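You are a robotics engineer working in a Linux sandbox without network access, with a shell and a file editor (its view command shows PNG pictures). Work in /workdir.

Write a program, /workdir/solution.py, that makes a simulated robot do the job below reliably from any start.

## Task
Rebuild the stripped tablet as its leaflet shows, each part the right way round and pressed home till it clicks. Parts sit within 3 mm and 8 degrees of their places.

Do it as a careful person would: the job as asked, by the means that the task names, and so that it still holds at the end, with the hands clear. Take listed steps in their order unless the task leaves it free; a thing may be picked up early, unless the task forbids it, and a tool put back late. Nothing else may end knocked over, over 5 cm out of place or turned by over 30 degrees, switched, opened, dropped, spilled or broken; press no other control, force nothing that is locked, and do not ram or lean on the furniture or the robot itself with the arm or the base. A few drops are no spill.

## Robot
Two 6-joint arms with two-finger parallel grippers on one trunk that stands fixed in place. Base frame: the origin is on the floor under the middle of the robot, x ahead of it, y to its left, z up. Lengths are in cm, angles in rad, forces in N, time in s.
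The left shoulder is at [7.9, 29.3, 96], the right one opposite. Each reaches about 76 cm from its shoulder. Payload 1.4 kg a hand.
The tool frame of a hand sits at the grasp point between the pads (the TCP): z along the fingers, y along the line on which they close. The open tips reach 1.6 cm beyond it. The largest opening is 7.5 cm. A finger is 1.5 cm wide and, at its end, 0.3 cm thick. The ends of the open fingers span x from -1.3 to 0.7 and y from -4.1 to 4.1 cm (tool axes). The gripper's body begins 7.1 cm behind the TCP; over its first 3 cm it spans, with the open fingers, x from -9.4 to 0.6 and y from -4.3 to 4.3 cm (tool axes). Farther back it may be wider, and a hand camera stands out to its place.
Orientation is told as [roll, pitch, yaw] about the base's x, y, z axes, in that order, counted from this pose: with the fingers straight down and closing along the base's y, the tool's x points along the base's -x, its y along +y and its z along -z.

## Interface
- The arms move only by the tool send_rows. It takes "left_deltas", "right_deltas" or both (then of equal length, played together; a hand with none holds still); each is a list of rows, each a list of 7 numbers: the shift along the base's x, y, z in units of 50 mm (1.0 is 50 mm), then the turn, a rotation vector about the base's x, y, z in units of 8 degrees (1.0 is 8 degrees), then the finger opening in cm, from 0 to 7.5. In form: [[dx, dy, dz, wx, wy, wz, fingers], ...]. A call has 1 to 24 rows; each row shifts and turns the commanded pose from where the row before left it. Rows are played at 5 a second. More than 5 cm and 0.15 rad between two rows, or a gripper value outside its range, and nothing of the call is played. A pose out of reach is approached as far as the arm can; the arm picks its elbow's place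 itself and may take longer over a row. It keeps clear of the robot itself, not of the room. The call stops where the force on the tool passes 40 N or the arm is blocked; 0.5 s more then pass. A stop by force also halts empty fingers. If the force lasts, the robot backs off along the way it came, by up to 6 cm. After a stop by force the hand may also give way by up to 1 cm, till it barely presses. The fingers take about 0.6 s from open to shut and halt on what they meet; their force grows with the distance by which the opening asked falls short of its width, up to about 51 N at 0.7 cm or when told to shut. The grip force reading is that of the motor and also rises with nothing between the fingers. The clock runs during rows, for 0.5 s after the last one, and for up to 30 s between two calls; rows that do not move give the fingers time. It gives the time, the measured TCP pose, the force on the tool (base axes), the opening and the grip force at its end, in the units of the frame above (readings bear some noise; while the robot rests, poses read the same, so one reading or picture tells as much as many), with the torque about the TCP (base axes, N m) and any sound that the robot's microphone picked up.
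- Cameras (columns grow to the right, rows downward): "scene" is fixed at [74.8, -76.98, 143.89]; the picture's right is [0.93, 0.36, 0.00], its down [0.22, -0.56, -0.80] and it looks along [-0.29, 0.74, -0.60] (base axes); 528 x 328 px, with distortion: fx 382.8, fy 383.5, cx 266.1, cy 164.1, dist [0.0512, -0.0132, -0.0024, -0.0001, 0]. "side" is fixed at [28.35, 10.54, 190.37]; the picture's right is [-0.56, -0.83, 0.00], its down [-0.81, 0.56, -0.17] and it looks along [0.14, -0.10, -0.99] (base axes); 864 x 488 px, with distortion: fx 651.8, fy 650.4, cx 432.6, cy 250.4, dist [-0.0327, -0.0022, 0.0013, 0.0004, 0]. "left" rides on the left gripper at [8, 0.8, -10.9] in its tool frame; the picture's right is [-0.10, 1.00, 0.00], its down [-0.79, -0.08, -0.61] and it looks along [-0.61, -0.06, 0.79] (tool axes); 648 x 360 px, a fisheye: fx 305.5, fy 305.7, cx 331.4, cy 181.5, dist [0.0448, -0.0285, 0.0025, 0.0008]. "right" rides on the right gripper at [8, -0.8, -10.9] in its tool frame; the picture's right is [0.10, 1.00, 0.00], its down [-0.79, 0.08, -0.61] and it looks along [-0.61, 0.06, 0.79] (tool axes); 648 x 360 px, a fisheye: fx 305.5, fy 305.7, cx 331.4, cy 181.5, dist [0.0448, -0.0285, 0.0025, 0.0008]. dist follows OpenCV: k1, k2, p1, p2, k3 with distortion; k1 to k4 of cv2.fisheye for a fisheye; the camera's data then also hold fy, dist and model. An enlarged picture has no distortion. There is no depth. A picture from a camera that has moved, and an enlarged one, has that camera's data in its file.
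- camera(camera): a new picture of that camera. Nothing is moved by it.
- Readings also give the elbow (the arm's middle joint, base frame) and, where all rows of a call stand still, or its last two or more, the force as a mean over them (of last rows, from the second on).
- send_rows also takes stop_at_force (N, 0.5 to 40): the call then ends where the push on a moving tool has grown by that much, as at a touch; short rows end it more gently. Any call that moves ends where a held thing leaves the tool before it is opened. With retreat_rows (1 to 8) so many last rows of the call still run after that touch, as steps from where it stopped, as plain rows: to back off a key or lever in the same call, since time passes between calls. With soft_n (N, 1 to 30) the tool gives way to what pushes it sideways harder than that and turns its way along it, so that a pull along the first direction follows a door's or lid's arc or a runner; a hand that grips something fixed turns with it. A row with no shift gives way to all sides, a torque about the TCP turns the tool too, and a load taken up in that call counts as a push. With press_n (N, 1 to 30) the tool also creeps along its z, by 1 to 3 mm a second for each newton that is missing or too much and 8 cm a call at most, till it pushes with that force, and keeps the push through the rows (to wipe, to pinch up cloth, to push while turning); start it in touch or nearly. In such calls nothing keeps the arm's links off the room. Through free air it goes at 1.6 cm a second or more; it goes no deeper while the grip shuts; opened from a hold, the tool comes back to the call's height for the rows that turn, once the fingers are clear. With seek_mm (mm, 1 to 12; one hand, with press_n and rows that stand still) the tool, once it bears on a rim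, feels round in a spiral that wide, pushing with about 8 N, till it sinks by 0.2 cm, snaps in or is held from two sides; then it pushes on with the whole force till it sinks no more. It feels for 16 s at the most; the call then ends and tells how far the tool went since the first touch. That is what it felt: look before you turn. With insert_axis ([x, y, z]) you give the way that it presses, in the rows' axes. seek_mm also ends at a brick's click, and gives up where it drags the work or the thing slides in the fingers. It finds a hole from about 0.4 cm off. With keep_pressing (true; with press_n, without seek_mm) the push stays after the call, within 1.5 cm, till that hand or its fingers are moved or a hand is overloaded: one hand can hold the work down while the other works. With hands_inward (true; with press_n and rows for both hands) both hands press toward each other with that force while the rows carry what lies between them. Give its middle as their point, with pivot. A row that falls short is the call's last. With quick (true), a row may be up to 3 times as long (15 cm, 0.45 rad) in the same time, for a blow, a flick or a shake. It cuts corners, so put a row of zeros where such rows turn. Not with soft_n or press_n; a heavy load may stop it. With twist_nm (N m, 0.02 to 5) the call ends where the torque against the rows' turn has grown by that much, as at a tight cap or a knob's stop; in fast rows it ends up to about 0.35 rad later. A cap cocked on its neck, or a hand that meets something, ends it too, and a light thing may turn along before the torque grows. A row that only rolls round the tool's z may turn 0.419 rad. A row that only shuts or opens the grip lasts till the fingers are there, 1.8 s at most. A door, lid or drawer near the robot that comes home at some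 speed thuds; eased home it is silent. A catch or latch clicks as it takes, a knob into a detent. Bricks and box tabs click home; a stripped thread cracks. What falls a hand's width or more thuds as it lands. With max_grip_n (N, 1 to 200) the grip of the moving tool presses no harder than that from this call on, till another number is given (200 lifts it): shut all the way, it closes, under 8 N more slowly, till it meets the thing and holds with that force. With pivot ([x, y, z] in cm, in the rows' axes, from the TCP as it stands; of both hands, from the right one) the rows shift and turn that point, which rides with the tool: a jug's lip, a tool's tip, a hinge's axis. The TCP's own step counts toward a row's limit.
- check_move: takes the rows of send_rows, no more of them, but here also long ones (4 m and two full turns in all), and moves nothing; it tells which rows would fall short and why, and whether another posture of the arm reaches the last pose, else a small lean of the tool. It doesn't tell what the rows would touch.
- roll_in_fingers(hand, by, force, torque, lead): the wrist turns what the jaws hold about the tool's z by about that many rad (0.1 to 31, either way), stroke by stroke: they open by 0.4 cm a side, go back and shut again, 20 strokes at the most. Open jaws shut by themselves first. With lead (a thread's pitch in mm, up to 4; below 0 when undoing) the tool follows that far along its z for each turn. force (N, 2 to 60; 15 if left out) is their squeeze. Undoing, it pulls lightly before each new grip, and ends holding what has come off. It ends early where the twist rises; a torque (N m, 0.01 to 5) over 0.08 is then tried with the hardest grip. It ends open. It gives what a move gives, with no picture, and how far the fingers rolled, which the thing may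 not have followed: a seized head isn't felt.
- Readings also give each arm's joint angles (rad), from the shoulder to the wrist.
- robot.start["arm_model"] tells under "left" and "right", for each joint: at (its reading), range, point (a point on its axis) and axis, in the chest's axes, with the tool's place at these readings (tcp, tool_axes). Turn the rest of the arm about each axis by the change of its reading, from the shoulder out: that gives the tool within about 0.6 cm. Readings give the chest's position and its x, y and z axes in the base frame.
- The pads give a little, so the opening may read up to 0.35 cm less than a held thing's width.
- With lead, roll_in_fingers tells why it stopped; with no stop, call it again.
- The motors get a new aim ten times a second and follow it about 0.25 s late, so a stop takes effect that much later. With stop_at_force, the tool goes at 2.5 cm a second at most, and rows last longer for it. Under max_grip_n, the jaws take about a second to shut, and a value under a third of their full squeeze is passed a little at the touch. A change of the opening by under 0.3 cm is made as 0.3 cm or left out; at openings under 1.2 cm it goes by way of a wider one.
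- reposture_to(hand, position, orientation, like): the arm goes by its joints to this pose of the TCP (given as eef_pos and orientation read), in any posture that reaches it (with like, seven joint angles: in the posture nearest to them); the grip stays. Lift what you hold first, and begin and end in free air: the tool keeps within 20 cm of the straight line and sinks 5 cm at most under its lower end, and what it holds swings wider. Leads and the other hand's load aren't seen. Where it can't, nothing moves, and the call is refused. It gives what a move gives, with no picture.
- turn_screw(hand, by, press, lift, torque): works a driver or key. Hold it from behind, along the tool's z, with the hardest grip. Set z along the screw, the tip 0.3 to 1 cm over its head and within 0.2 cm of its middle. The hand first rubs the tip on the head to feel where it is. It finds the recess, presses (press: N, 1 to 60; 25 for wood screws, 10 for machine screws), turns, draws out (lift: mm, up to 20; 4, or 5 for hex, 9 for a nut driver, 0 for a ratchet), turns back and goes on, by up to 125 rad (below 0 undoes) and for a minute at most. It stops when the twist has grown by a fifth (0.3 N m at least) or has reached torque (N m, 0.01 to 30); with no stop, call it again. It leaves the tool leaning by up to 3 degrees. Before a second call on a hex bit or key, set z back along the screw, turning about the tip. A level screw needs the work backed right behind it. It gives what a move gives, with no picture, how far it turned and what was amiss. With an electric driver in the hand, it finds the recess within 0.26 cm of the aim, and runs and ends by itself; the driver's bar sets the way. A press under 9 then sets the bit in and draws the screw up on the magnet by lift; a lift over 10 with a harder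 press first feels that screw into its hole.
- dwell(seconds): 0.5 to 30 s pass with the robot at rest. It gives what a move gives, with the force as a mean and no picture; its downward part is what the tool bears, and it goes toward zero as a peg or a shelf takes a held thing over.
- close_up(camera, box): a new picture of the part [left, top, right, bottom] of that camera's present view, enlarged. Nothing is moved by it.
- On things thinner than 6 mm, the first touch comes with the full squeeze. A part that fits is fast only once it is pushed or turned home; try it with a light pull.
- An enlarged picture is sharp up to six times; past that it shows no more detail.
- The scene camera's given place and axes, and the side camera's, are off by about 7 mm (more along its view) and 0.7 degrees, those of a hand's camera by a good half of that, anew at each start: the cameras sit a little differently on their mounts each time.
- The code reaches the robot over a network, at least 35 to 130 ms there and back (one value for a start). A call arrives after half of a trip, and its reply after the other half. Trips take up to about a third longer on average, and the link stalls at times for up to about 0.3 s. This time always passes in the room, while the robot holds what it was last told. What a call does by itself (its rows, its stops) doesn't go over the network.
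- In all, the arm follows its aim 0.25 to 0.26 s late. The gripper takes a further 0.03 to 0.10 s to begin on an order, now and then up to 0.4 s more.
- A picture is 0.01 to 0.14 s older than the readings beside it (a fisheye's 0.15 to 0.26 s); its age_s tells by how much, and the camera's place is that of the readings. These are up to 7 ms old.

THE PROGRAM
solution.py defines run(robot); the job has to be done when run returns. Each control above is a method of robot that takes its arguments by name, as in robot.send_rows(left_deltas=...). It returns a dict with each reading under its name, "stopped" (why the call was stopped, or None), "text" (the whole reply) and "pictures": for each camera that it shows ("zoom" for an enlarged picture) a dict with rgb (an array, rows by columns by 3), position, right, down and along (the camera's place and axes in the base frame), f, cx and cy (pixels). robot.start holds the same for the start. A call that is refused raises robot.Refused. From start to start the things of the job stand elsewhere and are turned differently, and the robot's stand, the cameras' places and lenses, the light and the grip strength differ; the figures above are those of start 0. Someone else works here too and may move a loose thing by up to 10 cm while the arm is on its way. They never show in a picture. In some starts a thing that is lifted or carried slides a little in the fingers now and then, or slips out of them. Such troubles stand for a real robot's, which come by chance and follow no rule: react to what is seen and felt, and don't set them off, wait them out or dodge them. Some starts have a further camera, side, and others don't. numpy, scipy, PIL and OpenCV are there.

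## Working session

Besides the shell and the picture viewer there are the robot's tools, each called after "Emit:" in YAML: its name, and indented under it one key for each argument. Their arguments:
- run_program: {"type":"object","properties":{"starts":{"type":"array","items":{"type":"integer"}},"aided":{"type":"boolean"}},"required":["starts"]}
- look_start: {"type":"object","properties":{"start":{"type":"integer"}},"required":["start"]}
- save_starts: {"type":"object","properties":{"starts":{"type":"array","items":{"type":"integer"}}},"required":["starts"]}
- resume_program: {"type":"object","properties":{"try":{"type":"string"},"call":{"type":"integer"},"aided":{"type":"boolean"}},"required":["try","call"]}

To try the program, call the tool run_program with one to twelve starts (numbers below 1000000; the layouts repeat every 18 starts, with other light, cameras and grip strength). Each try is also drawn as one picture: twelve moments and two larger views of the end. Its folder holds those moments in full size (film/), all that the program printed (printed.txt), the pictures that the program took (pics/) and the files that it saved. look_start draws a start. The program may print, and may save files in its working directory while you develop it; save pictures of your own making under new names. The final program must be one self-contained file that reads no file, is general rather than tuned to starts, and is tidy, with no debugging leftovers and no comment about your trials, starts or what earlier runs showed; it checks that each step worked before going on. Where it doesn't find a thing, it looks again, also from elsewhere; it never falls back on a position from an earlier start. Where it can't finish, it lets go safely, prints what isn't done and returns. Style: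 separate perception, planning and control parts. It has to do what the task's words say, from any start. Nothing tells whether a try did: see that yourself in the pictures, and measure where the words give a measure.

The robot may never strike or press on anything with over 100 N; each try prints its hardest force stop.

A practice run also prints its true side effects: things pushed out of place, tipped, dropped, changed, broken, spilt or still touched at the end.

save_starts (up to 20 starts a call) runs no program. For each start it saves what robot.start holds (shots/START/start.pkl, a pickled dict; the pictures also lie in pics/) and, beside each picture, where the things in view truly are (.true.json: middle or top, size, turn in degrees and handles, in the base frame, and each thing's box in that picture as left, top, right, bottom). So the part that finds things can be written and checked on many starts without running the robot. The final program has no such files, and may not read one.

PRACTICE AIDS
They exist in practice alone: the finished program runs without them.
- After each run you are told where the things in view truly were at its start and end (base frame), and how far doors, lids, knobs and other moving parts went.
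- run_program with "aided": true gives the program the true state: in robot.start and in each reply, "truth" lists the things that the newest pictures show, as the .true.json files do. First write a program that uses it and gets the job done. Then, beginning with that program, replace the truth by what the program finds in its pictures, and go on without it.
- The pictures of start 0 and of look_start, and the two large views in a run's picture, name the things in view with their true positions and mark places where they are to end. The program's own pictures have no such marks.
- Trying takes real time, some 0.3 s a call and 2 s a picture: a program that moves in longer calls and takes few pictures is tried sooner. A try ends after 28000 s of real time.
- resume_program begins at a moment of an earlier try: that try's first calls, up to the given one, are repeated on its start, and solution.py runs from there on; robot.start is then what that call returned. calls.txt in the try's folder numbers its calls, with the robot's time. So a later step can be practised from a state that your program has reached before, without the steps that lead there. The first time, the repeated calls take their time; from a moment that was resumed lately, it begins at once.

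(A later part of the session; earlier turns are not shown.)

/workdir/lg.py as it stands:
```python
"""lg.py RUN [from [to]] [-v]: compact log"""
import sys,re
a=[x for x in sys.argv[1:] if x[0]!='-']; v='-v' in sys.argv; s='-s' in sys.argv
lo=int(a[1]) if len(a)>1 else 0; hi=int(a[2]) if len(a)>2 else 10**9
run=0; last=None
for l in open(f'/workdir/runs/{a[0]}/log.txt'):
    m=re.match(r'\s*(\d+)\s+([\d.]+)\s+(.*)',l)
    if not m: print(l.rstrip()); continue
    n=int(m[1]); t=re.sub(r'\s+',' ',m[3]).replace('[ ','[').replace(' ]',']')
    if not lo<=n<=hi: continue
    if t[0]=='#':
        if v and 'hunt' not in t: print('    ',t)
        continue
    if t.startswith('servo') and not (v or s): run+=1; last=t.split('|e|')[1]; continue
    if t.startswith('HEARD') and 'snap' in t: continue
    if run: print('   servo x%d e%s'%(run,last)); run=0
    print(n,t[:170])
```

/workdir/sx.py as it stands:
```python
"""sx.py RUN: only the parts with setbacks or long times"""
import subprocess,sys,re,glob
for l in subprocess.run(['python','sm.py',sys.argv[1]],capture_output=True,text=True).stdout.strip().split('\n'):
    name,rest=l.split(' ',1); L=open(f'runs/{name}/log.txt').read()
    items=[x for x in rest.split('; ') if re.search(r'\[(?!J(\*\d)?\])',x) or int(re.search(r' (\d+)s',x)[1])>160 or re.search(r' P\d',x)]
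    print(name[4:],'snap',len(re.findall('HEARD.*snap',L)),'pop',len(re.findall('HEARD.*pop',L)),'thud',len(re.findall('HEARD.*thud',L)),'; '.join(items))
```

Emit:
run_program:
  starts: [100010,166,167,168,169,170,172,173,174,175,176,177]
  aided: true

```text
start 100010: the program ran to its end; ended at 2508 s after 1774 calls; force stops 1, the hardest at 40 N; side effects: none; picture: runs/051_start100010/film.png
truly, at the start (base frame, cm): tablet main board middle [58.3, -27.3, 75.6], turned -102.0 degrees; tablet socket board middle [56.3, -36.9, 75.7], turned -102.0 degrees; large shield can middle [52.7, -22.6, 75.5], turned -102.0 degrees; small shield can middle [51.6, -27.7, 75.5], turned -102.0 degrees; copper heat sink middle [50.3, -34.3, 75.5], turned -102.0 degrees; tablet ribbon middle [65.5, -43.6, 75.6], turned -102.0 degrees; rear camera middle [48.1, 37.8, 75.8], turned -107.0 degrees; selfie camera middle [46.9, 33.8, 75.7], turned -107.0 degrees; modem middle [48.9, -41.0, 75.6], turned -102.0 degrees; headphone socket middle [45.7, 29.6, 75.7], turned -107.0 degrees; vibration motor middle [55.2, -42.7, 75.6], turned -102.0 degrees; antenna middle [44.2, 24.6, 75.7], turned -107.0 degrees; antenna middle [50.1, 24.5, 75.7], turned -107.0 degrees; tablet speaker middle [53.1, 34.4, 75.8], turned -107.0 degrees; tablet speaker middle [51.7, 29.6, 75.8], turned -107.0 degrees; tablet battery middle [44.4, -16.7, 74.5], turned -90.0 degrees
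truly, at the end (base frame, cm): tablet main board middle [58.6, 0.6, 74.7], turned -70.0 degrees; tablet socket board middle [47.3, -3.4, 74.8], turned -71.0 degrees; large shield can middle [58.7, 2.1, 75.0], turned -70.0 degrees; small shield can middle [59.7, -0.9, 75.0], turned -70.0 degrees; copper heat sink middle [59.1, 0.8, 75.3], turned -71.0 degrees; tablet ribbon middle [52.4, -1.6, 75.0], turned -71.0 degrees; rear camera middle [55.7, 9.3, 74.9], turned -70.0 degrees; selfie camera middle [57.2, 6.9, 74.8], turned -70.0 degrees; modem middle [51.6, 8.1, 74.8], turned -70.0 degrees; headphone socket middle [57.2, -11.1, 74.9], turned -71.0 degrees; vibration motor middle [55.4, -9.5, 74.8], turned -70.0 degrees; antenna middle [60.1, -9.0, 74.8], turned -71.0 degrees; antenna middle [62.2, -6.0, 74.8], turned -70.0 degrees; tablet speaker middle [51.9, -11.6, 74.9], turned -70.0 degrees; tablet speaker middle [45.7, 5.8, 74.9], turned -70.0 degrees; tablet battery middle [53.7, -5.4, 74.9], turned -70.0 degrees
Done: every part has clicked home.
calls 1774 pics 541 clock 2508 real 3438 cpu 534

start 166: the program ran to its end; ended at 1809 s after 1325 calls; force stops 0; side effects: none; picture: runs/051_start166/film.png
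truly, at the start (base frame, cm): tablet main board middle [45.9, -16.8, 75.6], turned -90.0 degrees; tablet socket board middle [45.9, -26.6, 75.7], turned -90.0 degrees; large shield can middle [39.4, -13.4, 75.5], turned -90.0 degrees; small shield can middle [39.4, -18.6, 75.5], turned -90.0 degrees; copper heat sink middle [39.4, -25.3, 75.5], turned -90.0 degrees; tablet ribbon middle [56.3, -31.2, 75.6], turned -90.0 degrees; rear camera middle [40.2, 46.2, 75.8], turned -86.0 degrees; selfie camera middle [40.5, 41.9, 75.7], turned -86.0 degrees; modem middle [39.4, -32.2, 75.6], turned -90.0 degrees; headphone socket middle [40.9, 37.6, 75.7], turned -86.0 degrees; vibration motor middle [45.9, -32.5, 75.6], turned -90.0 degrees; antenna middle [41.2, 32.4, 75.7], turned -86.0 degrees; antenna middle [46.9, 34.4, 75.7], turned -86.0 degrees; tablet speaker middle [46.1, 44.8, 75.8], turned -86.0 degrees; tablet speaker middle [46.5, 39.8, 75.8], turned -86.0 degrees; tablet battery middle [70.9, 15.0, 74.5], turned -169.0 degrees
truly, at the end (base frame, cm): tablet main board middle [58.5, 8.7, 74.7], turned -89.0 degrees; tablet socket board middle [46.5, 8.4, 74.8], turned -88.0 degrees; large shield can middle [59.1, 10.1, 75.0], turned -89.0 degrees; small shield can middle [59.1, 6.9, 75.0], turned -89.0 degrees; copper heat sink middle [59.1, 8.7, 75.3], turned -89.0 degrees; tablet ribbon middle [52.0, 8.5, 75.0], turned -89.0 degrees; rear camera middle [58.5, 17.9, 74.9], turned -90.0 degrees; selfie camera middle [59.2, 15.1, 74.8], turned -89.0 degrees; modem middle [54.3, 18.0, 74.8], turned -88.0 degrees; headphone socket middle [53.5, -2.0, 74.9], turned -89.0 degrees; vibration motor middle [52.3, 0.2, 74.8], turned -89.0 degrees; antenna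 middle [59.9, 1.3, 74.8], turned -88.0 degrees; antenna middle [56.9, -1.0, 74.8], turned -89.0 degrees; tablet speaker middle [48.3, -0.7, 74.9], turned -89.0 degrees; tablet speaker middle [47.9, 17.7, 74.9], turned -89.0 degrees; tablet battery middle [51.8, 12.5, 74.9], turned -89.0 degrees
Done: every part has clicked home.
calls 1325 pics 400 clock 1809 real 2691 cpu 339

start 167: the program ran to its end; ended at 2474 s after 1953 calls; force stops 0; side effects: none; picture: runs/051_start167/film.png
truly, at the start (base frame, cm): tablet main board middle [42.6, -27.5, 75.6], turned -86.0 degrees; tablet socket board middle [43.3, -37.2, 75.7], turned -86.0 degrees; large shield can middle [35.9, -24.5, 75.5], turned -86.0 degrees; small shield can middle [36.2, -29.7, 75.5], turned -86.0 degrees; copper heat sink middle [36.7, -36.4, 75.5], turned -86.0 degrees; tablet ribbon middle [53.9, -41.2, 75.6], turned -86.0 degrees; rear camera middle [33.3, 28.8, 75.8], turned -88.0 degrees; selfie camera middle [33.5, 24.6, 75.7], turned -88.0 degrees; modem middle [37.2, -43.2, 75.6], turned -86.0 degrees; headphone socket middle [33.6, 20.2, 75.7], turned -88.0 degrees; vibration motor middle [43.7, -43.1, 75.6], turned -86.0 degrees; antenna middle [33.7, 15.0, 75.7], turned -88.0 degrees; antenna middle [39.4, 16.8, 75.7], turned -88.0 degrees; tablet speaker middle [39.1, 27.1, 75.8], turned -88.0 degrees; tablet speaker middle [39.3, 22.2, 75.8], turned -88.0 degrees; tablet battery middle [56.5, -19.8, 75.2], turned 28.0 degrees
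truly, at the end (base frame, cm): tablet main board middle [47.6, -1.9, 74.7], turned -90.0 degrees; tablet socket board middle [35.6, -1.9, 74.8], turned -90.0 degrees; large shield can middle [48.2, -0.5, 75.0], turned -90.0 degrees; small shield can middle [48.2, -3.7, 75.0], turned -91.0 degrees; copper heat sink middle [48.2, -1.9, 75.3], turned -91.0 degrees; tablet ribbon middle [41.0, -1.5, 75.0], turned -90.0 degrees; rear camera middle [47.8, 7.3, 74.9], turned -90.0 degrees; selfie camera middle [48.4, 4.5, 74.8], turned -91.0 degrees; modem middle [43.6, 7.5, 74.8], turned -90.0 degrees; headphone socket middle [42.3, -12.5, 74.9], turned -90.0 degrees; vibration motor middle [41.1, -10.3, 74.8], turned -90.0 degrees; antenna middle [45.7, -11.5, 74.8], turned -90.0 degrees; antenna middle [48.7, -9.3, 74.8], turned -91.0 degrees; tablet speaker middle [37.1, -11.1, 74.9], turned -90.0 degrees; tablet speaker middle [37.2, 7.3, 74.9], turned -90.0 degrees; tablet battery middle [41.0, -5.9, 74.9], turned -90.0 degrees
Done: every part has clicked home.
calls 1953 pics 619 clock 2474 real 3251 cpu 442

start 168: the program ran to its end; ended at 1748 s after 1244 calls; force stops 0; side effects: none; picture: runs/051_start168/film.png
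truly, at the start (base frame, cm): tablet main board middle [43.2, -22.1, 75.6], turned -94.0 degrees; tablet socket board middle [42.5, -31.8, 75.7], turned -94.0 degrees; large shield can middle [37.0, -18.2, 75.5], turned -94.0 degrees; small shield can middle [36.6, -23.4, 75.5], turned -94.0 degrees; copper heat sink middle [36.2, -30.0, 75.5], turned -94.0 degrees; tablet ribbon middle [52.5, -37.2, 75.6], turned -94.0 degrees; rear camera middle [33.5, 35.3, 75.8], turned -86.0 degrees; selfie camera middle [33.8, 31.1, 75.7], turned -86.0 degrees; modem middle [35.7, -36.9, 75.6], turned -94.0 degrees; headphone socket middle [34.1, 26.7, 75.7], turned -86.0 degrees; vibration motor middle [42.1, -37.7, 75.6], turned -94.0 degrees; antenna middle [34.5, 21.5, 75.7], turned -86.0 degrees; antenna middle [40.1, 23.5, 75.7], turned -86.0 degrees; tablet speaker middle [39.4, 33.9, 75.8], turned -86.0 degrees; tablet speaker middle [39.7, 28.9, 75.8], turned -86.0 degrees; tablet battery middle [45.5, 9.2, 75.1], turned -43.0 degrees
truly, at the end (base frame, cm): tablet main board middle [53.2, 3.2, 74.7], turned -85.0 degrees; tablet socket board middle [41.3, 2.2, 74.8], turned -85.0 degrees; large shield can middle [53.7, 4.7, 75.0], turned -85.0 degrees; small shield can middle [54.0, 1.5, 75.0], turned -85.0 degrees; copper heat sink middle [53.8, 3.3, 75.3], turned -85.0 degrees; tablet ribbon middle [46.7, 2.7, 75.0], turned -85.0 degrees; rear camera middle [52.6, 12.4, 74.9], turned -83.0 degrees; selfie camera middle [53.5, 9.7, 74.8], turned -85.0 degrees; modem middle [48.4, 12.3, 74.8], turned -85.0 degrees; headphone socket middle [48.9, -7.8, 74.9], turned -86.0 degrees; vibration motor middle [47.6, -5.7, 74.8], turned -86.0 degrees; antenna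 middle [52.2, -6.5, 74.8], turned -86.0 degrees; antenna middle [55.0, -4.0, 74.8], turned -85.0 degrees; tablet speaker middle [43.6, -6.8, 74.9], turned -85.0 degrees; tablet speaker middle [42.1, 11.5, 74.9], turned -85.0 degrees; tablet battery middle [46.3, 6.7, 74.9], turned -85.0 degrees
Done: every part has clicked home.
calls 1244 pics 391 clock 1748 real 2623 cpu 330

start 169: the program ran to its end; ended at 1612 s after 1186 calls; force stops 0; side effects: none; picture: runs/051_start169/film.png
truly, at the start (base frame, cm): tablet main board middle [47.2, -3.1, 75.6], turned -84.0 degrees; tablet socket board middle [48.3, -12.8, 75.7], turned -84.0 degrees; large shield can middle [40.3, -0.4, 75.5], turned -84.0 degrees; small shield can middle [40.9, -5.5, 75.5], turned -84.0 degrees; copper heat sink middle [41.7, -12.2, 75.5], turned -84.0 degrees; tablet ribbon middle [59.1, -16.3, 75.6], turned -84.0 degrees; rear camera middle [28.3, 50.2, 75.8], turned -69.0 degrees; selfie camera middle [29.9, 46.2, 75.7], turned -69.0 degrees; modem middle [42.4, -19.1, 75.6], turned -84.0 degrees; headphone socket middle [31.4, 42.2, 75.7], turned -69.0 degrees; vibration motor middle [48.9, -18.7, 75.6], turned -84.0 degrees; antenna middle [33.3, 37.3, 75.7], turned -69.0 degrees; antenna middle [38.1, 40.8, 75.7], turned -69.0 degrees; tablet speaker middle [34.3, 50.5, 75.8], turned -69.0 degrees; tablet speaker middle [36.2, 45.9, 75.8], turned -69.0 degrees; tablet battery middle [61.0, 10.9, 74.5], turned 147.0 degrees
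truly, at the end (base frame, cm): tablet main board middle [49.0, 18.0, 74.7], turned -90.0 degrees; tablet socket board middle [37.0, 18.1, 74.8], turned -90.0 degrees; large shield can middle [49.6, 19.4, 75.0], turned -91.0 degrees; small shield can middle [49.6, 16.2, 75.0], turned -90.0 degrees; copper heat sink middle [49.6, 18.0, 75.3], turned -90.0 degrees; tablet ribbon middle [42.5, 18.0, 75.0], turned -90.0 degrees; rear camera middle [49.3, 27.2, 74.9], turned -91.0 degrees; selfie camera middle [49.9, 24.4, 74.8], turned -91.0 degrees; modem middle [45.1, 27.4, 74.8], turned -91.0 degrees; headphone socket middle [43.8, 7.4, 74.9], turned -91.0 degrees; vibration motor middle [42.6, 9.6, 74.8], turned -90.0 degrees; antenna middle [50.2, 10.6, 74.8], turned -90.0 degrees; antenna middle [47.2, 8.4, 74.8], turned -90.0 degrees; tablet speaker middle [38.6, 8.9, 74.9], turned -90.0 degrees; tablet speaker middle [38.7, 27.3, 74.9], turned -90.0 degrees; tablet battery middle [42.5, 22.0, 74.9], turned -90.0 degrees
Done: every part has clicked home.
calls 1186 pics 375 clock 1612 real 2515 cpu 349

start 170: the program ran to its end; ended at 1626 s after 1180 calls; force stops 0; side effects: none; picture: runs/051_start170/film.png
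truly, at the start (base frame, cm): tablet main board middle [47.4, -23.1, 75.6], turned -117.0 degrees; tablet socket board middle [42.9, -31.8, 75.7], turned -117.0 degrees; large shield can middle [43.1, -17.1, 75.5], turned -117.0 degrees; small shield can middle [40.8, -21.7, 75.5], turned -117.0 degrees; copper heat sink middle [37.7, -27.7, 75.5], turned -117.0 degrees; tablet ribbon middle [50.0, -40.7, 75.6], turned -117.0 degrees; rear camera middle [28.7, 40.0, 75.8], turned -89.0 degrees; selfie camera middle [28.8, 35.7, 75.7], turned -89.0 degrees; modem middle [34.6, -33.8, 75.6], turned -117.0 degrees; headphone socket middle [28.9, 31.4, 75.7], turned -89.0 degrees; vibration motor middle [40.2, -37.0, 75.6], turned -117.0 degrees; antenna middle [29.0, 26.2, 75.7], turned -89.0 degrees; antenna middle [34.7, 27.9, 75.7], turned -89.0 degrees; tablet speaker middle [34.5, 38.3, 75.8], turned -89.0 degrees; tablet speaker middle [34.6, 33.3, 75.8], turned -89.0 degrees; tablet battery middle [32.1, -5.0, 74.8], turned -56.0 degrees
truly, at the end (base frame, cm): tablet main board middle [49.5, 3.1, 74.7], turned -89.0 degrees; tablet socket board middle [37.5, 3.0, 74.8], turned -89.0 degrees; large shield can middle [50.0, 4.5, 75.0], turned -90.0 degrees; small shield can middle [50.1, 1.3, 75.0], turned -90.0 degrees; copper heat sink middle [50.1, 3.1, 75.3], turned -90.0 degrees; tablet ribbon middle [42.9, 3.0, 75.0], turned -90.0 degrees; rear camera middle [49.6, 12.3, 74.9], turned -89.0 degrees; selfie camera middle [50.2, 9.5, 74.8], turned -90.0 degrees; modem middle [45.4, 12.5, 74.8], turned -89.0 degrees; headphone socket middle [44.4, -7.5, 74.9], turned -89.0 degrees; vibration motor middle [43.1, -5.4, 74.8], turned -90.0 degrees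; antenna middle [47.7, -6.5, 74.8], turned -90.0 degrees; antenna middle [50.7, -4.3, 74.8], turned -89.0 degrees; tablet speaker middle [39.1, -6.2, 74.9], turned -89.0 degrees; tablet speaker middle [39.0, 12.2, 74.9], turned -89.0 degrees; tablet battery middle [42.8, 7.0, 74.9], turned -89.0 degrees
Done: every part has clicked home.
calls 1180 pics 377 clock 1626 real 2519 cpu 326

start 172: the program ran to its end; ended at 1562 s after 811 calls; force stops 0; side effects: none; picture: runs/051_start172/film.png
truly, at the start (base frame, cm): tablet main board middle [34.0, -19.3, 75.6], turned -82.0 degrees; tablet socket board middle [35.4, -29.0, 75.7], turned -82.0 degrees; large shield can middle [27.1, -16.8, 75.5], turned -82.0 degrees; small shield can middle [27.8, -22.0, 75.5], turned -82.0 degrees; copper heat sink middle [28.8, -28.6, 75.5], turned -82.0 degrees; tablet ribbon middle [46.3, -32.1, 75.6], turned -82.0 degrees; rear camera middle [23.2, 46.9, 75.8], turned -89.0 degrees; selfie camera middle [23.3, 42.7, 75.7], turned -89.0 degrees; modem middle [29.8, -35.4, 75.6], turned -82.0 degrees; headphone socket middle [23.3, 38.3, 75.7], turned -89.0 degrees; vibration motor middle [36.3, -34.8, 75.6], turned -82.0 degrees; antenna middle [23.4, 33.1, 75.7], turned -89.0 degrees; antenna middle [29.1, 34.8, 75.7], turned -89.0 degrees; tablet speaker middle [29.0, 45.2, 75.8], turned -89.0 degrees; tablet speaker middle [29.1, 40.2, 75.8], turned -89.0 degrees; tablet battery middle [54.2, 4.8, 74.5], turned -64.0 degrees
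truly, at the end (base frame, cm): 
Not done (stopped in row 1 (left hand): the held thing left the tool; the commanded pose is now the measured one): ribbon, modem, selfie camera, rear camera, motor, headphone socket, antenna, antenna, speaker, speaker, battery, battery, cover.
calls 811 pics 214 clock 1562 real 2539 cpu 496

start 173: the program ran to its end; ended at 2035 s after 1477 calls; force stops 0; side effects: none; picture: runs/051_start173/film.png
truly, at the start (base frame, cm): tablet main board middle [56.6, -19.5, 75.6], turned -96.0 degrees; tablet socket board middle [55.5, -29.3, 75.7], turned -96.0 degrees; large shield can middle [50.5, -15.4, 75.5], turned -96.0 degrees; small shield can middle [50.0, -20.6, 75.5], turned -96.0 degrees; copper heat sink middle [49.2, -27.2, 75.5], turned -96.0 degrees; tablet ribbon middle [65.3, -35.0, 75.6], turned -96.0 degrees; rear camera middle [46.3, 37.4, 75.8], turned -84.0 degrees; selfie camera middle [46.8, 33.2, 75.7], turned -84.0 degrees; modem middle [48.5, -34.1, 75.6], turned -96.0 degrees; headphone socket middle [47.2, 28.9, 75.7], turned -84.0 degrees; vibration motor middle [54.9, -35.1, 75.6], turned -96.0 degrees; antenna middle [47.7, 23.7, 75.7], turned -84.0 degrees; antenna middle [53.3, 25.8, 75.7], turned -84.0 degrees; tablet speaker middle [52.3, 36.1, 75.8], turned -84.0 degrees; tablet speaker middle [52.8, 31.2, 75.8], turned -84.0 degrees; tablet battery middle [73.2, -12.5, 74.8], turned -14.0 degrees
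truly, at the end (base frame, cm): tablet main board middle [63.2, 3.3, 74.7], turned -89.0 degrees; tablet socket board middle [51.2, 3.1, 74.8], turned -89.0 degrees; large shield can middle [63.7, 4.7, 75.0], turned -89.0 degrees; small shield can middle [63.8, 1.5, 75.0], turned -89.0 degrees; copper heat sink middle [63.8, 3.3, 75.3], turned -89.0 degrees; tablet ribbon middle [56.6, 3.2, 75.0], turned -89.0 degrees; rear camera middle [63.2, 12.5, 74.9], turned -89.0 degrees; selfie camera middle [63.9, 9.7, 74.8], turned -89.0 degrees; modem middle [59.0, 12.6, 74.8], turned -89.0 degrees; headphone socket middle [58.1, -7.4, 74.9], turned -89.0 degrees; vibration motor middle [56.9, -5.2, 74.8], turned -89.0 degrees; antenna middle [64.5, -4.1, 74.8], turned -89.0 degrees; antenna middle [61.5, -6.3, 74.8], turned -89.0 degrees; tablet speaker middle [52.9, -6.1, 74.9], turned -90.0 degrees; tablet speaker middle [52.6, 12.3, 74.9], turned -89.0 degrees; tablet battery middle [56.6, -0.8, 74.9], turned -89.0 degrees
Done: every part has clicked home.
calls 1477 pics 444 clock 2035 real 2936 cpu 406

start 174: the program ran to its end; ended at 2148 s after 1305 calls; force stops 0; side effects: none; picture: runs/051_start174/film.png
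truly, at the start (base frame, cm): tablet main board middle [43.5, -16.3, 75.6], turned -65.0 degrees; tablet socket board middle [47.6, -25.2, 75.7], turned -65.0 degrees; large shield can middle [36.1, -16.0, 75.5], turned -65.0 degrees; small shield can middle [38.3, -20.7, 75.5], turned -65.0 degrees; copper heat sink middle [41.2, -26.7, 75.5], turned -65.0 degrees; tablet ribbon middle [59.0, -25.0, 75.6], turned -65.0 degrees; rear camera middle [34.8, 52.6, 75.8], turned -91.0 degrees; selfie camera middle [34.8, 48.4, 75.7], turned -91.0 degrees; modem middle [44.1, -33.0, 75.6], turned -65.0 degrees; headphone socket middle [34.7, 44.0, 75.7], turned -91.0 degrees; vibration motor middle [50.1, -30.5, 75.6], turned -65.0 degrees; antenna middle [34.6, 38.8, 75.7], turned -91.0 degrees; antenna middle [40.4, 40.2, 75.7], turned -91.0 degrees; tablet speaker middle [40.5, 50.6, 75.8], turned -91.0 degrees; tablet speaker middle [40.5, 45.6, 75.8], turned -91.0 degrees; tablet battery middle [38.3, 7.8, 74.9], turned 20.0 degrees
truly, at the end (base frame, cm): tablet main board middle [54.4, 13.0, 74.7], turned -91.0 degrees; tablet socket board middle [42.4, 13.2, 74.8], turned -90.0 degrees; large shield can middle [55.0, 14.4, 75.0], turned -91.0 degrees; small shield can middle [55.0, 11.2, 75.0], turned -90.0 degrees; copper heat sink middle [55.0, 13.0, 75.3], turned -91.0 degrees; tablet ribbon middle [47.9, 13.1, 75.0], turned -90.0 degrees; rear camera middle [54.7, 22.2, 74.9], turned -91.0 degrees; selfie camera middle [55.3, 19.4, 74.8], turned -90.0 degrees; modem middle [50.5, 22.5, 74.8], turned -90.0 degrees; headphone socket middle [49.1, 2.5, 74.9], turned -91.0 degrees; vibration motor middle [47.9, 4.7, 74.8], turned -92.0 degrees; antenna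 middle [52.5, 3.5, 74.8], turned -90.0 degrees; antenna middle [55.5, 5.6, 74.8], turned -91.0 degrees; tablet speaker middle [43.9, 4.0, 74.9], turned -91.0 degrees; tablet speaker middle [44.1, 22.4, 74.9], turned -91.0 degrees; tablet battery middle [47.9, 17.1, 74.9], turned -91.0 degrees
Done: every part has clicked home.
calls 1305 pics 404 clock 2148 real 3152 cpu 586

start 175: the program ran to its end; ended at 2183 s after 1648 calls; force stops 0; side effects: none; picture: runs/051_start175/film.png
truly, at the start (base frame, cm): tablet main board middle [46.2, -27.2, 75.6], turned -60.0 degrees; tablet socket board middle [51.2, -35.7, 75.7], turned -60.0 degrees; large shield can middle [38.9, -27.6, 75.5], turned -60.0 degrees; small shield can middle [41.5, -32.0, 75.5], turned -60.0 degrees; copper heat sink middle [44.9, -37.8, 75.5], turned -60.0 degrees; tablet ribbon middle [62.5, -34.5, 75.6], turned -60.0 degrees; rear camera middle [43.6, 39.4, 75.8], turned -99.0 degrees; selfie camera middle [42.9, 35.2, 75.7], turned -99.0 degrees; modem middle [48.4, -43.8, 75.6], turned -60.0 degrees; headphone socket middle [42.2, 30.9, 75.7], turned -99.0 degrees; vibration motor middle [54.2, -40.7, 75.6], turned -60.0 degrees; antenna middle [41.4, 25.8, 75.7], turned -99.0 degrees; antenna middle [47.3, 26.4, 75.7], turned -99.0 degrees; tablet speaker middle [48.9, 36.7, 75.8], turned -99.0 degrees; tablet speaker middle [48.1, 31.8, 75.8], turned -99.0 degrees; tablet battery middle [45.1, 2.6, 75.0], turned 54.0 degrees
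truly, at the end (base frame, cm): tablet main board middle [58.7, 2.8, 74.7], turned -92.0 degrees; tablet socket board middle [46.7, 3.3, 74.8], turned -93.0 degrees; large shield can middle [59.4, 4.2, 75.0], turned -92.0 degrees; small shield can middle [59.3, 1.0, 75.0], turned -92.0 degrees; copper heat sink middle [59.3, 2.8, 75.3], turned -92.0 degrees; tablet ribbon middle [52.2, 3.1, 75.0], turned -92.0 degrees; rear camera middle [59.3, 12.0, 74.9], turned -93.0 degrees; selfie camera middle [59.8, 9.2, 74.8], turned -92.0 degrees; modem middle [55.1, 12.3, 74.8], turned -92.0 degrees; headphone socket middle [53.1, -7.6, 74.9], turned -93.0 degrees; vibration motor middle [52.0, -5.4, 74.8], turned -92.0 degrees; antenna middle [56.5, -6.7, 74.8], turned -92.0 degrees; antenna middle [59.6, -4.7, 74.8], turned -93.0 degrees; tablet speaker middle [48.0, -6.0, 74.9], turned -93.0 degrees; tablet speaker middle [48.7, 12.4, 74.9], turned -92.0 degrees; tablet battery middle [52.3, 7.0, 74.9], turned -92.0 degrees
Done: every part has clicked home.
calls 1648 pics 507 clock 2182 real 3061 cpu 412

start 176: the program ran to its end; ended at 1680 s after 1231 calls; force stops 0; side effects: none; picture: runs/051_start176/film.png
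truly, at the start (base frame, cm): tablet main board middle [43.7, -5.9, 75.6], turned -84.0 degrees; tablet socket board middle [44.7, -15.6, 75.7], turned -84.0 degrees; large shield can middle [36.9, -3.1, 75.5], turned -84.0 degrees; small shield can middle [37.4, -8.2, 75.5], turned -84.0 degrees; copper heat sink middle [38.1, -14.9, 75.5], turned -84.0 degrees; tablet ribbon middle [55.4, -19.2, 75.6], turned -84.0 degrees; rear camera middle [24.6, 48.5, 75.8], turned -78.0 degrees; selfie camera middle [25.4, 44.3, 75.7], turned -78.0 degrees; modem middle [38.7, -21.8, 75.6], turned -84.0 degrees; headphone socket middle [26.3, 40.0, 75.7], turned -78.0 degrees; vibration motor middle [45.2, -21.4, 75.6], turned -84.0 degrees; antenna middle [27.4, 35.0, 75.7], turned -78.0 degrees; antenna middle [32.7, 37.6, 75.7], turned -78.0 degrees; tablet speaker middle [30.6, 47.8, 75.8], turned -78.0 degrees; tablet speaker middle [31.6, 42.9, 75.8], turned -78.0 degrees; tablet battery middle [57.2, 25.4, 74.5], turned -51.0 degrees
truly, at the end (base frame, cm): tablet main board middle [45.2, 18.1, 74.7], turned -88.0 degrees; tablet socket board middle [33.2, 17.7, 74.8], turned -86.0 degrees; large shield can middle [45.8, 19.5, 75.0], turned -89.0 degrees; small shield can middle [45.9, 16.3, 75.0], turned -85.0 degrees; copper heat sink middle [45.8, 18.1, 75.3], turned -89.0 degrees; tablet ribbon middle [38.7, 17.9, 75.0], turned -88.0 degrees; rear camera middle [45.1, 27.3, 74.9], turned -88.0 degrees; selfie camera middle [45.8, 24.6, 74.8], turned -88.0 degrees; modem middle [40.9, 27.4, 74.8], turned -88.0 degrees; headphone socket middle [40.4, 7.4, 74.9], turned -89.0 degrees; vibration motor middle [39.1, 9.5, 74.8], turned -88.0 degrees; antenna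 middle [43.8, 8.5, 74.8], turned -88.0 degrees; antenna middle [46.7, 10.8, 74.8], turned -88.0 degrees; tablet speaker middle [35.1, 8.6, 74.9], turned -88.0 degrees; tablet speaker middle [34.5, 27.0, 74.9], turned -88.0 degrees; tablet battery middle [38.5, 21.9, 74.9], turned -88.0 degrees
Done: every part has clicked home.
calls 1231 pics 396 clock 1680 real 2635 cpu 338

start 177: the program ran to its end; ended at 1788 s after 1249 calls; force stops 0; side effects: none; picture: runs/051_start177/film.png
truly, at the start (base frame, cm): tablet main board middle [51.3, -5.1, 75.6], turned -85.0 degrees; tablet socket board middle [52.1, -14.9, 75.7], turned -85.0 degrees; large shield can middle [44.6, -2.2, 75.5], turned -85.0 degrees; small shield can middle [45.0, -7.3, 75.5], turned -85.0 degrees; copper heat sink middle [45.5, -14.0, 75.5], turned -85.0 degrees; tablet ribbon middle [62.8, -18.7, 75.6], turned -85.0 degrees; rear camera middle [38.4, 54.4, 75.8], turned -95.0 degrees; selfie camera middle [38.1, 50.1, 75.7], turned -95.0 degrees; modem middle [46.0, -20.9, 75.6], turned -85.0 degrees; headphone socket middle [37.7, 45.8, 75.7], turned -95.0 degrees; vibration motor middle [52.5, -20.7, 75.6], turned -85.0 degrees; antenna middle [37.2, 40.6, 75.7], turned -95.0 degrees; antenna middle [43.1, 41.6, 75.7], turned -95.0 degrees; tablet speaker middle [44.0, 52.0, 75.8], turned -95.0 degrees; tablet speaker middle [43.6, 47.0, 75.8], turned -95.0 degrees; tablet battery middle [64.1, -6.8, 75.7], turned 144.0 degrees
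truly, at the end (base frame, cm): tablet main board middle [58.6, 18.1, 74.7], turned -90.0 degrees; tablet socket board middle [46.6, 18.2, 74.8], turned -90.0 degrees; large shield can middle [59.2, 19.5, 75.0], turned -91.0 degrees; small shield can middle [59.2, 16.3, 75.0], turned -90.0 degrees; copper heat sink middle [59.2, 18.1, 75.3], turned -90.0 degrees; tablet ribbon middle [52.1, 18.1, 75.0], turned -90.0 degrees; rear camera middle [58.8, 27.3, 74.9], turned -90.0 degrees; selfie camera middle [59.4, 24.5, 74.8], turned -90.0 degrees; modem middle [54.6, 27.5, 74.8], turned -90.0 degrees; headphone socket middle [53.4, 7.5, 74.9], turned -90.0 degrees; vibration motor middle [52.2, 9.7, 74.8], turned -83.0 degrees; antenna middle [56.8, 8.5, 74.8], turned -91.0 degrees; antenna middle [59.8, 10.7, 74.8], turned -90.0 degrees; tablet speaker middle [48.2, 9.0, 74.9], turned -90.0 degrees; tablet speaker middle [48.2, 27.3, 74.9], turned -90.0 degrees; tablet battery middle [52.0, 14.1, 74.9], turned -90.0 degrees
Done: every part has clicked home.
calls 1249 pics 392 clock 1788 real 2662 cpu 362
```

```bash
cd /workdir; python sx.py 051; grep -n "CHECKPOINT" runs/051_start172/log.txt; python lg.py 051_start172 | awk '/fit ribbon/{f=1} f' | cut -c1-220 | head -120
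```

```text
start100010 snap 18 pop 0 thud 0 surv@6 178s; clea@58 285s L2 [J*6,out of reach,battery is not where it was*2]; mainboar@245 190s L2 f24 [main board is not where it w]; mode@666 72s f18 [slid]; batt@1317 170s L3 f18 [battery can't be taken as pl,slid*2]; batt@1455 116s L2 f18 [held thing left tool,battery is not in fingers]; cove@1541 333s L4 f24 [cover is not where it was,slid,cover is other way round,shell or a tray has moved]
start166 snap 18 pop 0 thud 0 surv@6 199s; clea@63 19s [shell or a tray has moved]; ribb@446 110s L2 [slid]; rearcame@656 59s [slid]; cove@1179 193s L2 l4 f30 [shell or a tray has moved]
start167 snap 18 pop 1 thud 0 clea@50 929s L27 [held thing left tool*3,battery is not in fingers*3]; clea@847 29s [shell or a tray has moved]; batt@1752 166s P4 f18 [POP]
start168 snap 19 pop 1 thud 0 surv@6 210s; clea@62 60s [shell or a tray has moved]; mainboar@104 192s L3 f24 [fingers missed main board,J*4]; rearcame@654 55s [POP]; batt@1021 79s L4 f24 [battery can't be taken as pl*3]; cove@1160 118s L2 f24 [cover has moved,shell or a tray has moved]
start169 snap 18 pop 0 thud 0 surv@6 189s; mode@432 113s L2 f24 [slid]; batt@859 141s L2 f18 [slid]; batt@956 177s L4 f12 [held thing left tool*2,battery is not in fingers*2,slid]; cove@1082 134s L2 f24 [slid]
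start170 snap 18 pop 0 thud 0 surv@6 193s; mode@426 128s L3 f12 [fingers missed modem]
start172 snap 5 pop 0 thud 0 surv@6 209s; ribb@348 974s [held thing left tool*7,ribbon is not in fingers*2,ribbon can't be taken as pla*2,fingers missed ribbon*12,ribbon is not where it was*2,ribbon has moved*3]
start173 snap 19 pop 1 thud 0 surv@6 191s; clea@114 51s [shell or a tray has moved*2]; ribb@556 69s [POP]; mode@611 194s L3 f18 [held thing left tool,modem is not in fingers]; spea@1083 72s f30 [slid]; spea@1140 64s l3 f12 [slid]; batt@1239 167s f18; cove@1360 159s f24 [shell or a tray has moved*2]
start174 snap 18 pop 0 thud 0 surv@6 530s; batt@1111 175s L3 f12
start175 snap 19 pop 1 thud 0 surv@6 189s; clea@61 134s L2 [held thing left tool,battery is not in fingers]; clea@150 120s [shell or a tray has moved*2,J*2]; mainboar@246 175s L3 l7 f24 [J*2,hand has met something]; batt@1313 135s P4 f12 [POP]; cove@1423 310s L5 f30 [cover is not where it was,held thing left tool*2,cover is not in fingers*2,shell or a tray has moved*2]
start176 snap 18 pop 0 thud 0 surv@6 213s; smalcan@236 235s L4 P3 f12 [held thing left tool,small can is not in fingers,J*6]; batt@1100 73s L2 f18 [battery can't be taken as pl]; cove@1159 94s L2 f24 [cover has moved]
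start177 snap 18 pop 0 thud 0 surv@6 209s; clea@99 23s [shell or a tray has moved]; batt@1020 202s L2 f18 [J*2,battery is not where it was]; cove@1136 154s f24 [shell or a tray has moved]
90:  63  209.1 CHECKPOINT 63 surveyed pics 36 real 903s cpu 149s
94:  63  209.1 CHECKPOINT 63 == fit main board pics 36 real 903s cpu 149s
153: 130  293.2 CHECKPOINT 130 == fit socket board pics 55 real 1008s cpu 159s
197: 177  354.8 CHECKPOINT 177 == fit large can pics 70 real 1077s cpu 166s
247: 234  430.7 CHECKPOINT 234 == fit small can pics 86 real 1150s cpu 170s
290: 290  504.8 CHECKPOINT 290 == fit heat sink pics 100 real 1219s cpu 174s
341: 348  579.8 CHECKPOINT 348 == fit ribbon pics 116 real 1308s cpu 180s
348 CHECKPOINT 348 == fit ribbon pics 116 real 1308s cpu 180s
348 route right cost 0.0 + 0.1 pitch 10 at [-0. -0.4 0.] w 1.4 open 2.4 3.4 final tilt 0.00
   servo x4 e 0.3
363 closed w 1.09 tips at [0.001 -0.488 -0.092]
367 STOPPED send_rows stopped in row 13 (right hand): the held thing left the tool; the commanded pose is now the measured one
369 SETBACK stopped in row 13 (right hand): the held thing left the tool; the commanded pose is now the measured one
371 SETBACK the ribbon is not in the fingers
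374 oddity 0.550 [46.482 -12.708 75.05]
377 oddity 0.469 [46.432 -12.715 75.05]
377 found ribbon 0.78 [50.795 -14.065 75.39] yaw -15 tilt 175
377 righting right cost 1.9 tilt 175 -> 71 hand tilt 38 -> 68 w 1.4 at [35.125 -8.739 82.768]
380 SETBACK the ribbon can't be taken as planned
380 righting right cost 4.8 tilt 177 -> 72 hand tilt 38 -> 68 w 1.4 at [39.125 -8.738 81.32]
   servo x2 e 1.1
391 closed w 1.09 tips at [-0.025 0.057 0.426]
392 STOPPED send_rows stopped in row 4 (right hand): the held thing left the tool; the commanded pose is now the measured one
394 SETBACK stopped in row 4 (right hand): the held thing left the tool; the commanded pose is now the measured one
396 SETBACK the ribbon is not in the fingers
399 oddity 0.601 [46.418 -12.97 75.05]
402 oddity 0.559 [46.517 -12.956 75.05]
402 found ribbon 0.81 [51.057 -13.813 75.295] yaw -68 tilt 172
402 righting left cost 1.0 tilt 172 -> 70 hand tilt 38 -> 64 w 1.4 at [31.125 -8.74 82.712]
   servo x5 e 0.1
428 SETBACK the fingers missed the ribbon
428 righting right cost 3.1 tilt 174 -> 73 hand tilt 33 -> 68 w 1.4 at [35.125 -8.739 82.85]
   servo x4 e 0.5
448 SETBACK the fingers missed the ribbon
448 righting left cost 3.5 tilt 173 -> 72 hand tilt 38 -> 64 w 1.4 at [31.125 -8.74 82.782]
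454 SETBACK the ribbon is not where it was
461 oddity 0.544 [46.75 -12.821 75.05]
464 oddity 0.498 [46.644 -12.786 75.05]
464 found ribbon 0.75 [51.061 -13.892 75.287] yaw -72 tilt 171
464 righting left cost 2.1 tilt 171 -> 74 hand tilt 38 -> 60 w 1.4 at [31.125 -8.74 79.624]
470 SETBACK the ribbon has moved
470 righting right cost 4.1 tilt 175 -> 69 hand tilt 38 -> 68 w 1.4 at [35.125 -8.739 82.689]
476 SETBACK the ribbon has moved
476 righting right cost 1.5 tilt 178 -> 73 hand tilt 38 -> 68 w 1.4 at [35.125 -8.739 82.85]
479 SETBACK the ribbon has moved
479 righting right cost 0.9 tilt 179 -> 70 hand tilt 38 -> 72 w 1.4 at [31.125 -8.74 82.694]
   servo x4 e 0.7
500 SETBACK the fingers missed the ribbon
500 righting right cost 7.7 tilt 179 -> 178 hand tilt 33 -> 36 w 1.4 at [39.125 -8.738 74.407]
503 SETBACK the ribbon can't be taken as planned
503 slide ribbon left spot [-0. 4.05 0.34] shift [-2.819 -1.026 0.] pitch 40
   servo x1 e 0.9
515 went [-2.792 -0.657 -0.136] hand turned [-0.003 0.004 0.004] lag [0.033 0.019 0.045 0.107 0. -0.004]
519 dragged to [53.814 -10.534 74.551] yaw 27 tilt 180
519 righting left cost 0.8 tilt 180 -> 70 hand tilt 38 -> 72 w 1.4 at [26.622 4.259 82.691]
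   servo x2 e 0.6
535 SETBACK the fingers missed the ribbon
535 righting right cost 2.3 tilt 180 -> 70 hand tilt 38 -> 72 w 1.4 at [31.125 -8.74 82.697]
   servo x2 e 0.6
549 STOPPED send_rows stopped in row 1 (right hand): the held thing left the tool; the commanded pose is now the measured one
551 SETBACK stopped in row 1 (right hand): the held thing left the tool; the commanded pose is now the measured one
551 righting left cost 2.2 tilt 180 -> 70 hand tilt 38 -> 72 w 1.4 at [26.622 4.259 82.699]
   servo x2 e 0.5
567 SETBACK the fingers missed the ribbon
567 righting right cost 3.8 tilt 180 -> 70 hand tilt 38 -> 72 w 1.4 at [31.125 -8.74 82.69]
   servo x4 e 0.3
587 STOPPED send_rows stopped in row 1 (right hand): the held thing left the tool; the commanded pose is now the measured one
589 SETBACK stopped in row 1 (right hand): the held thing left the tool; the commanded pose is now the measured one
589 righting left cost 3.8 tilt 180 -> 70 hand tilt 38 -> 72 w 1.4 at [26.622 4.259 82.699]
   servo x3 e 0.2
611 SETBACK the fingers missed the ribbon
611 righting right cost 5.4 tilt 180 -> 70 hand tilt 38 -> 72 w 1.4 at [31.125 -8.74 82.695]
   servo x3 e 0.5
628 STOPPED send_rows stopped in row 1 (right hand): the held thing left the tool; the commanded pose is now the measured one
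630 SETBACK stopped in row 1 (right hand): the held thing left the tool; the commanded pose is now the measured one
630 righting left cost 5.3 tilt 180 -> 70 hand tilt 38 -> 72 w 1.4 at [26.622 4.259 82.7]
   servo x3 e 0.2
651 SETBACK the fingers missed the ribbon
651 righting right cost 6.9 tilt 180 -> 70 hand tilt 38 -> 72 w 1.4 at [31.125 -8.74 82.695]
   servo x2 e 0.5
670 SETBACK the fingers missed the ribbon
670 righting left cost 6.8 tilt 180 -> 70 hand tilt 38 -> 72 w 1.4 at [26.622 4.259 82.7]
   servo x3 e 0.4
687 STOPPED send_rows stopped in row 1 (left hand): the held thing left the tool; the commanded pose is now the measured one
689 SETBACK stopped in row 1 (left hand): the held thing left the tool; the commanded pose is now the measured one
689 righting left cost 1.5 tilt 180 -> 70 hand tilt 38 -> 72 w 1.4 at [26.622 4.259 82.127]
692 SETBACK the ribbon is not where it was
698 oddity 0.234 [47.704 -21.878 75.05]
701 oddity 0.209 [47.747 -21.821 75.05]
701 found ribbon 0.86 [53.59 -10.519 74.542] yaw 29 tilt 178
701 righting right cost 2.4 tilt 178 -> 71 hand tilt 38 -> 72 w 1.4 at [39.125 -8.738 82.127]
   servo x2 e 0.8
714 SETBACK the fingers missed the ribbon
714 slide ribbon left spot [-0. 4.05 0.34] shift [-1.5 2.598 0.] pitch 40
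   servo x2 e 0.7
728 went [-1.621 2.769 -0.294] hand turned [0.005 0.008 0.007] lag [-0.02 0.018 0.051 0.121 0.017 -0.045]
732 dragged to [52.059 -7.847 74.56] yaw 77 tilt 179
732 righting right cost 0.9 tilt 179 -> 70 hand tilt 38 -> 72 w 1.4 at [31.125 -8.74 82.682]
   servo x4 e 0.2
755 SETBACK the fingers missed the ribbon
755 righting left cost 0.8 tilt 180 -> 70 hand tilt 38 -> 72 w 1.4 at [26.622 4.259 82.69]
   servo x2 e 0.4
773 SETBACK the fingers missed the ribbon
773 righting right cost 2.4 tilt 180 -> 70 hand tilt 38 -> 72 w 1.4 at [31.125 -8.74 82.694]
   servo x2 e 0.7
792 SETBACK the fingers missed the ribbon
792 righting left cost 2.3 tilt 180 -> 70 hand tilt 38 -> 72 w 1.4 at [26.622 4.259 82.688]
   servo x2 e 0.8
806 STOPPED send_rows stopped in row 1 (left hand): the held thing left the tool; the commanded pose is now the measured one
808 SETBACK stopped in row 1 (left hand): the held thing left the tool; the commanded pose is now the measured one
```

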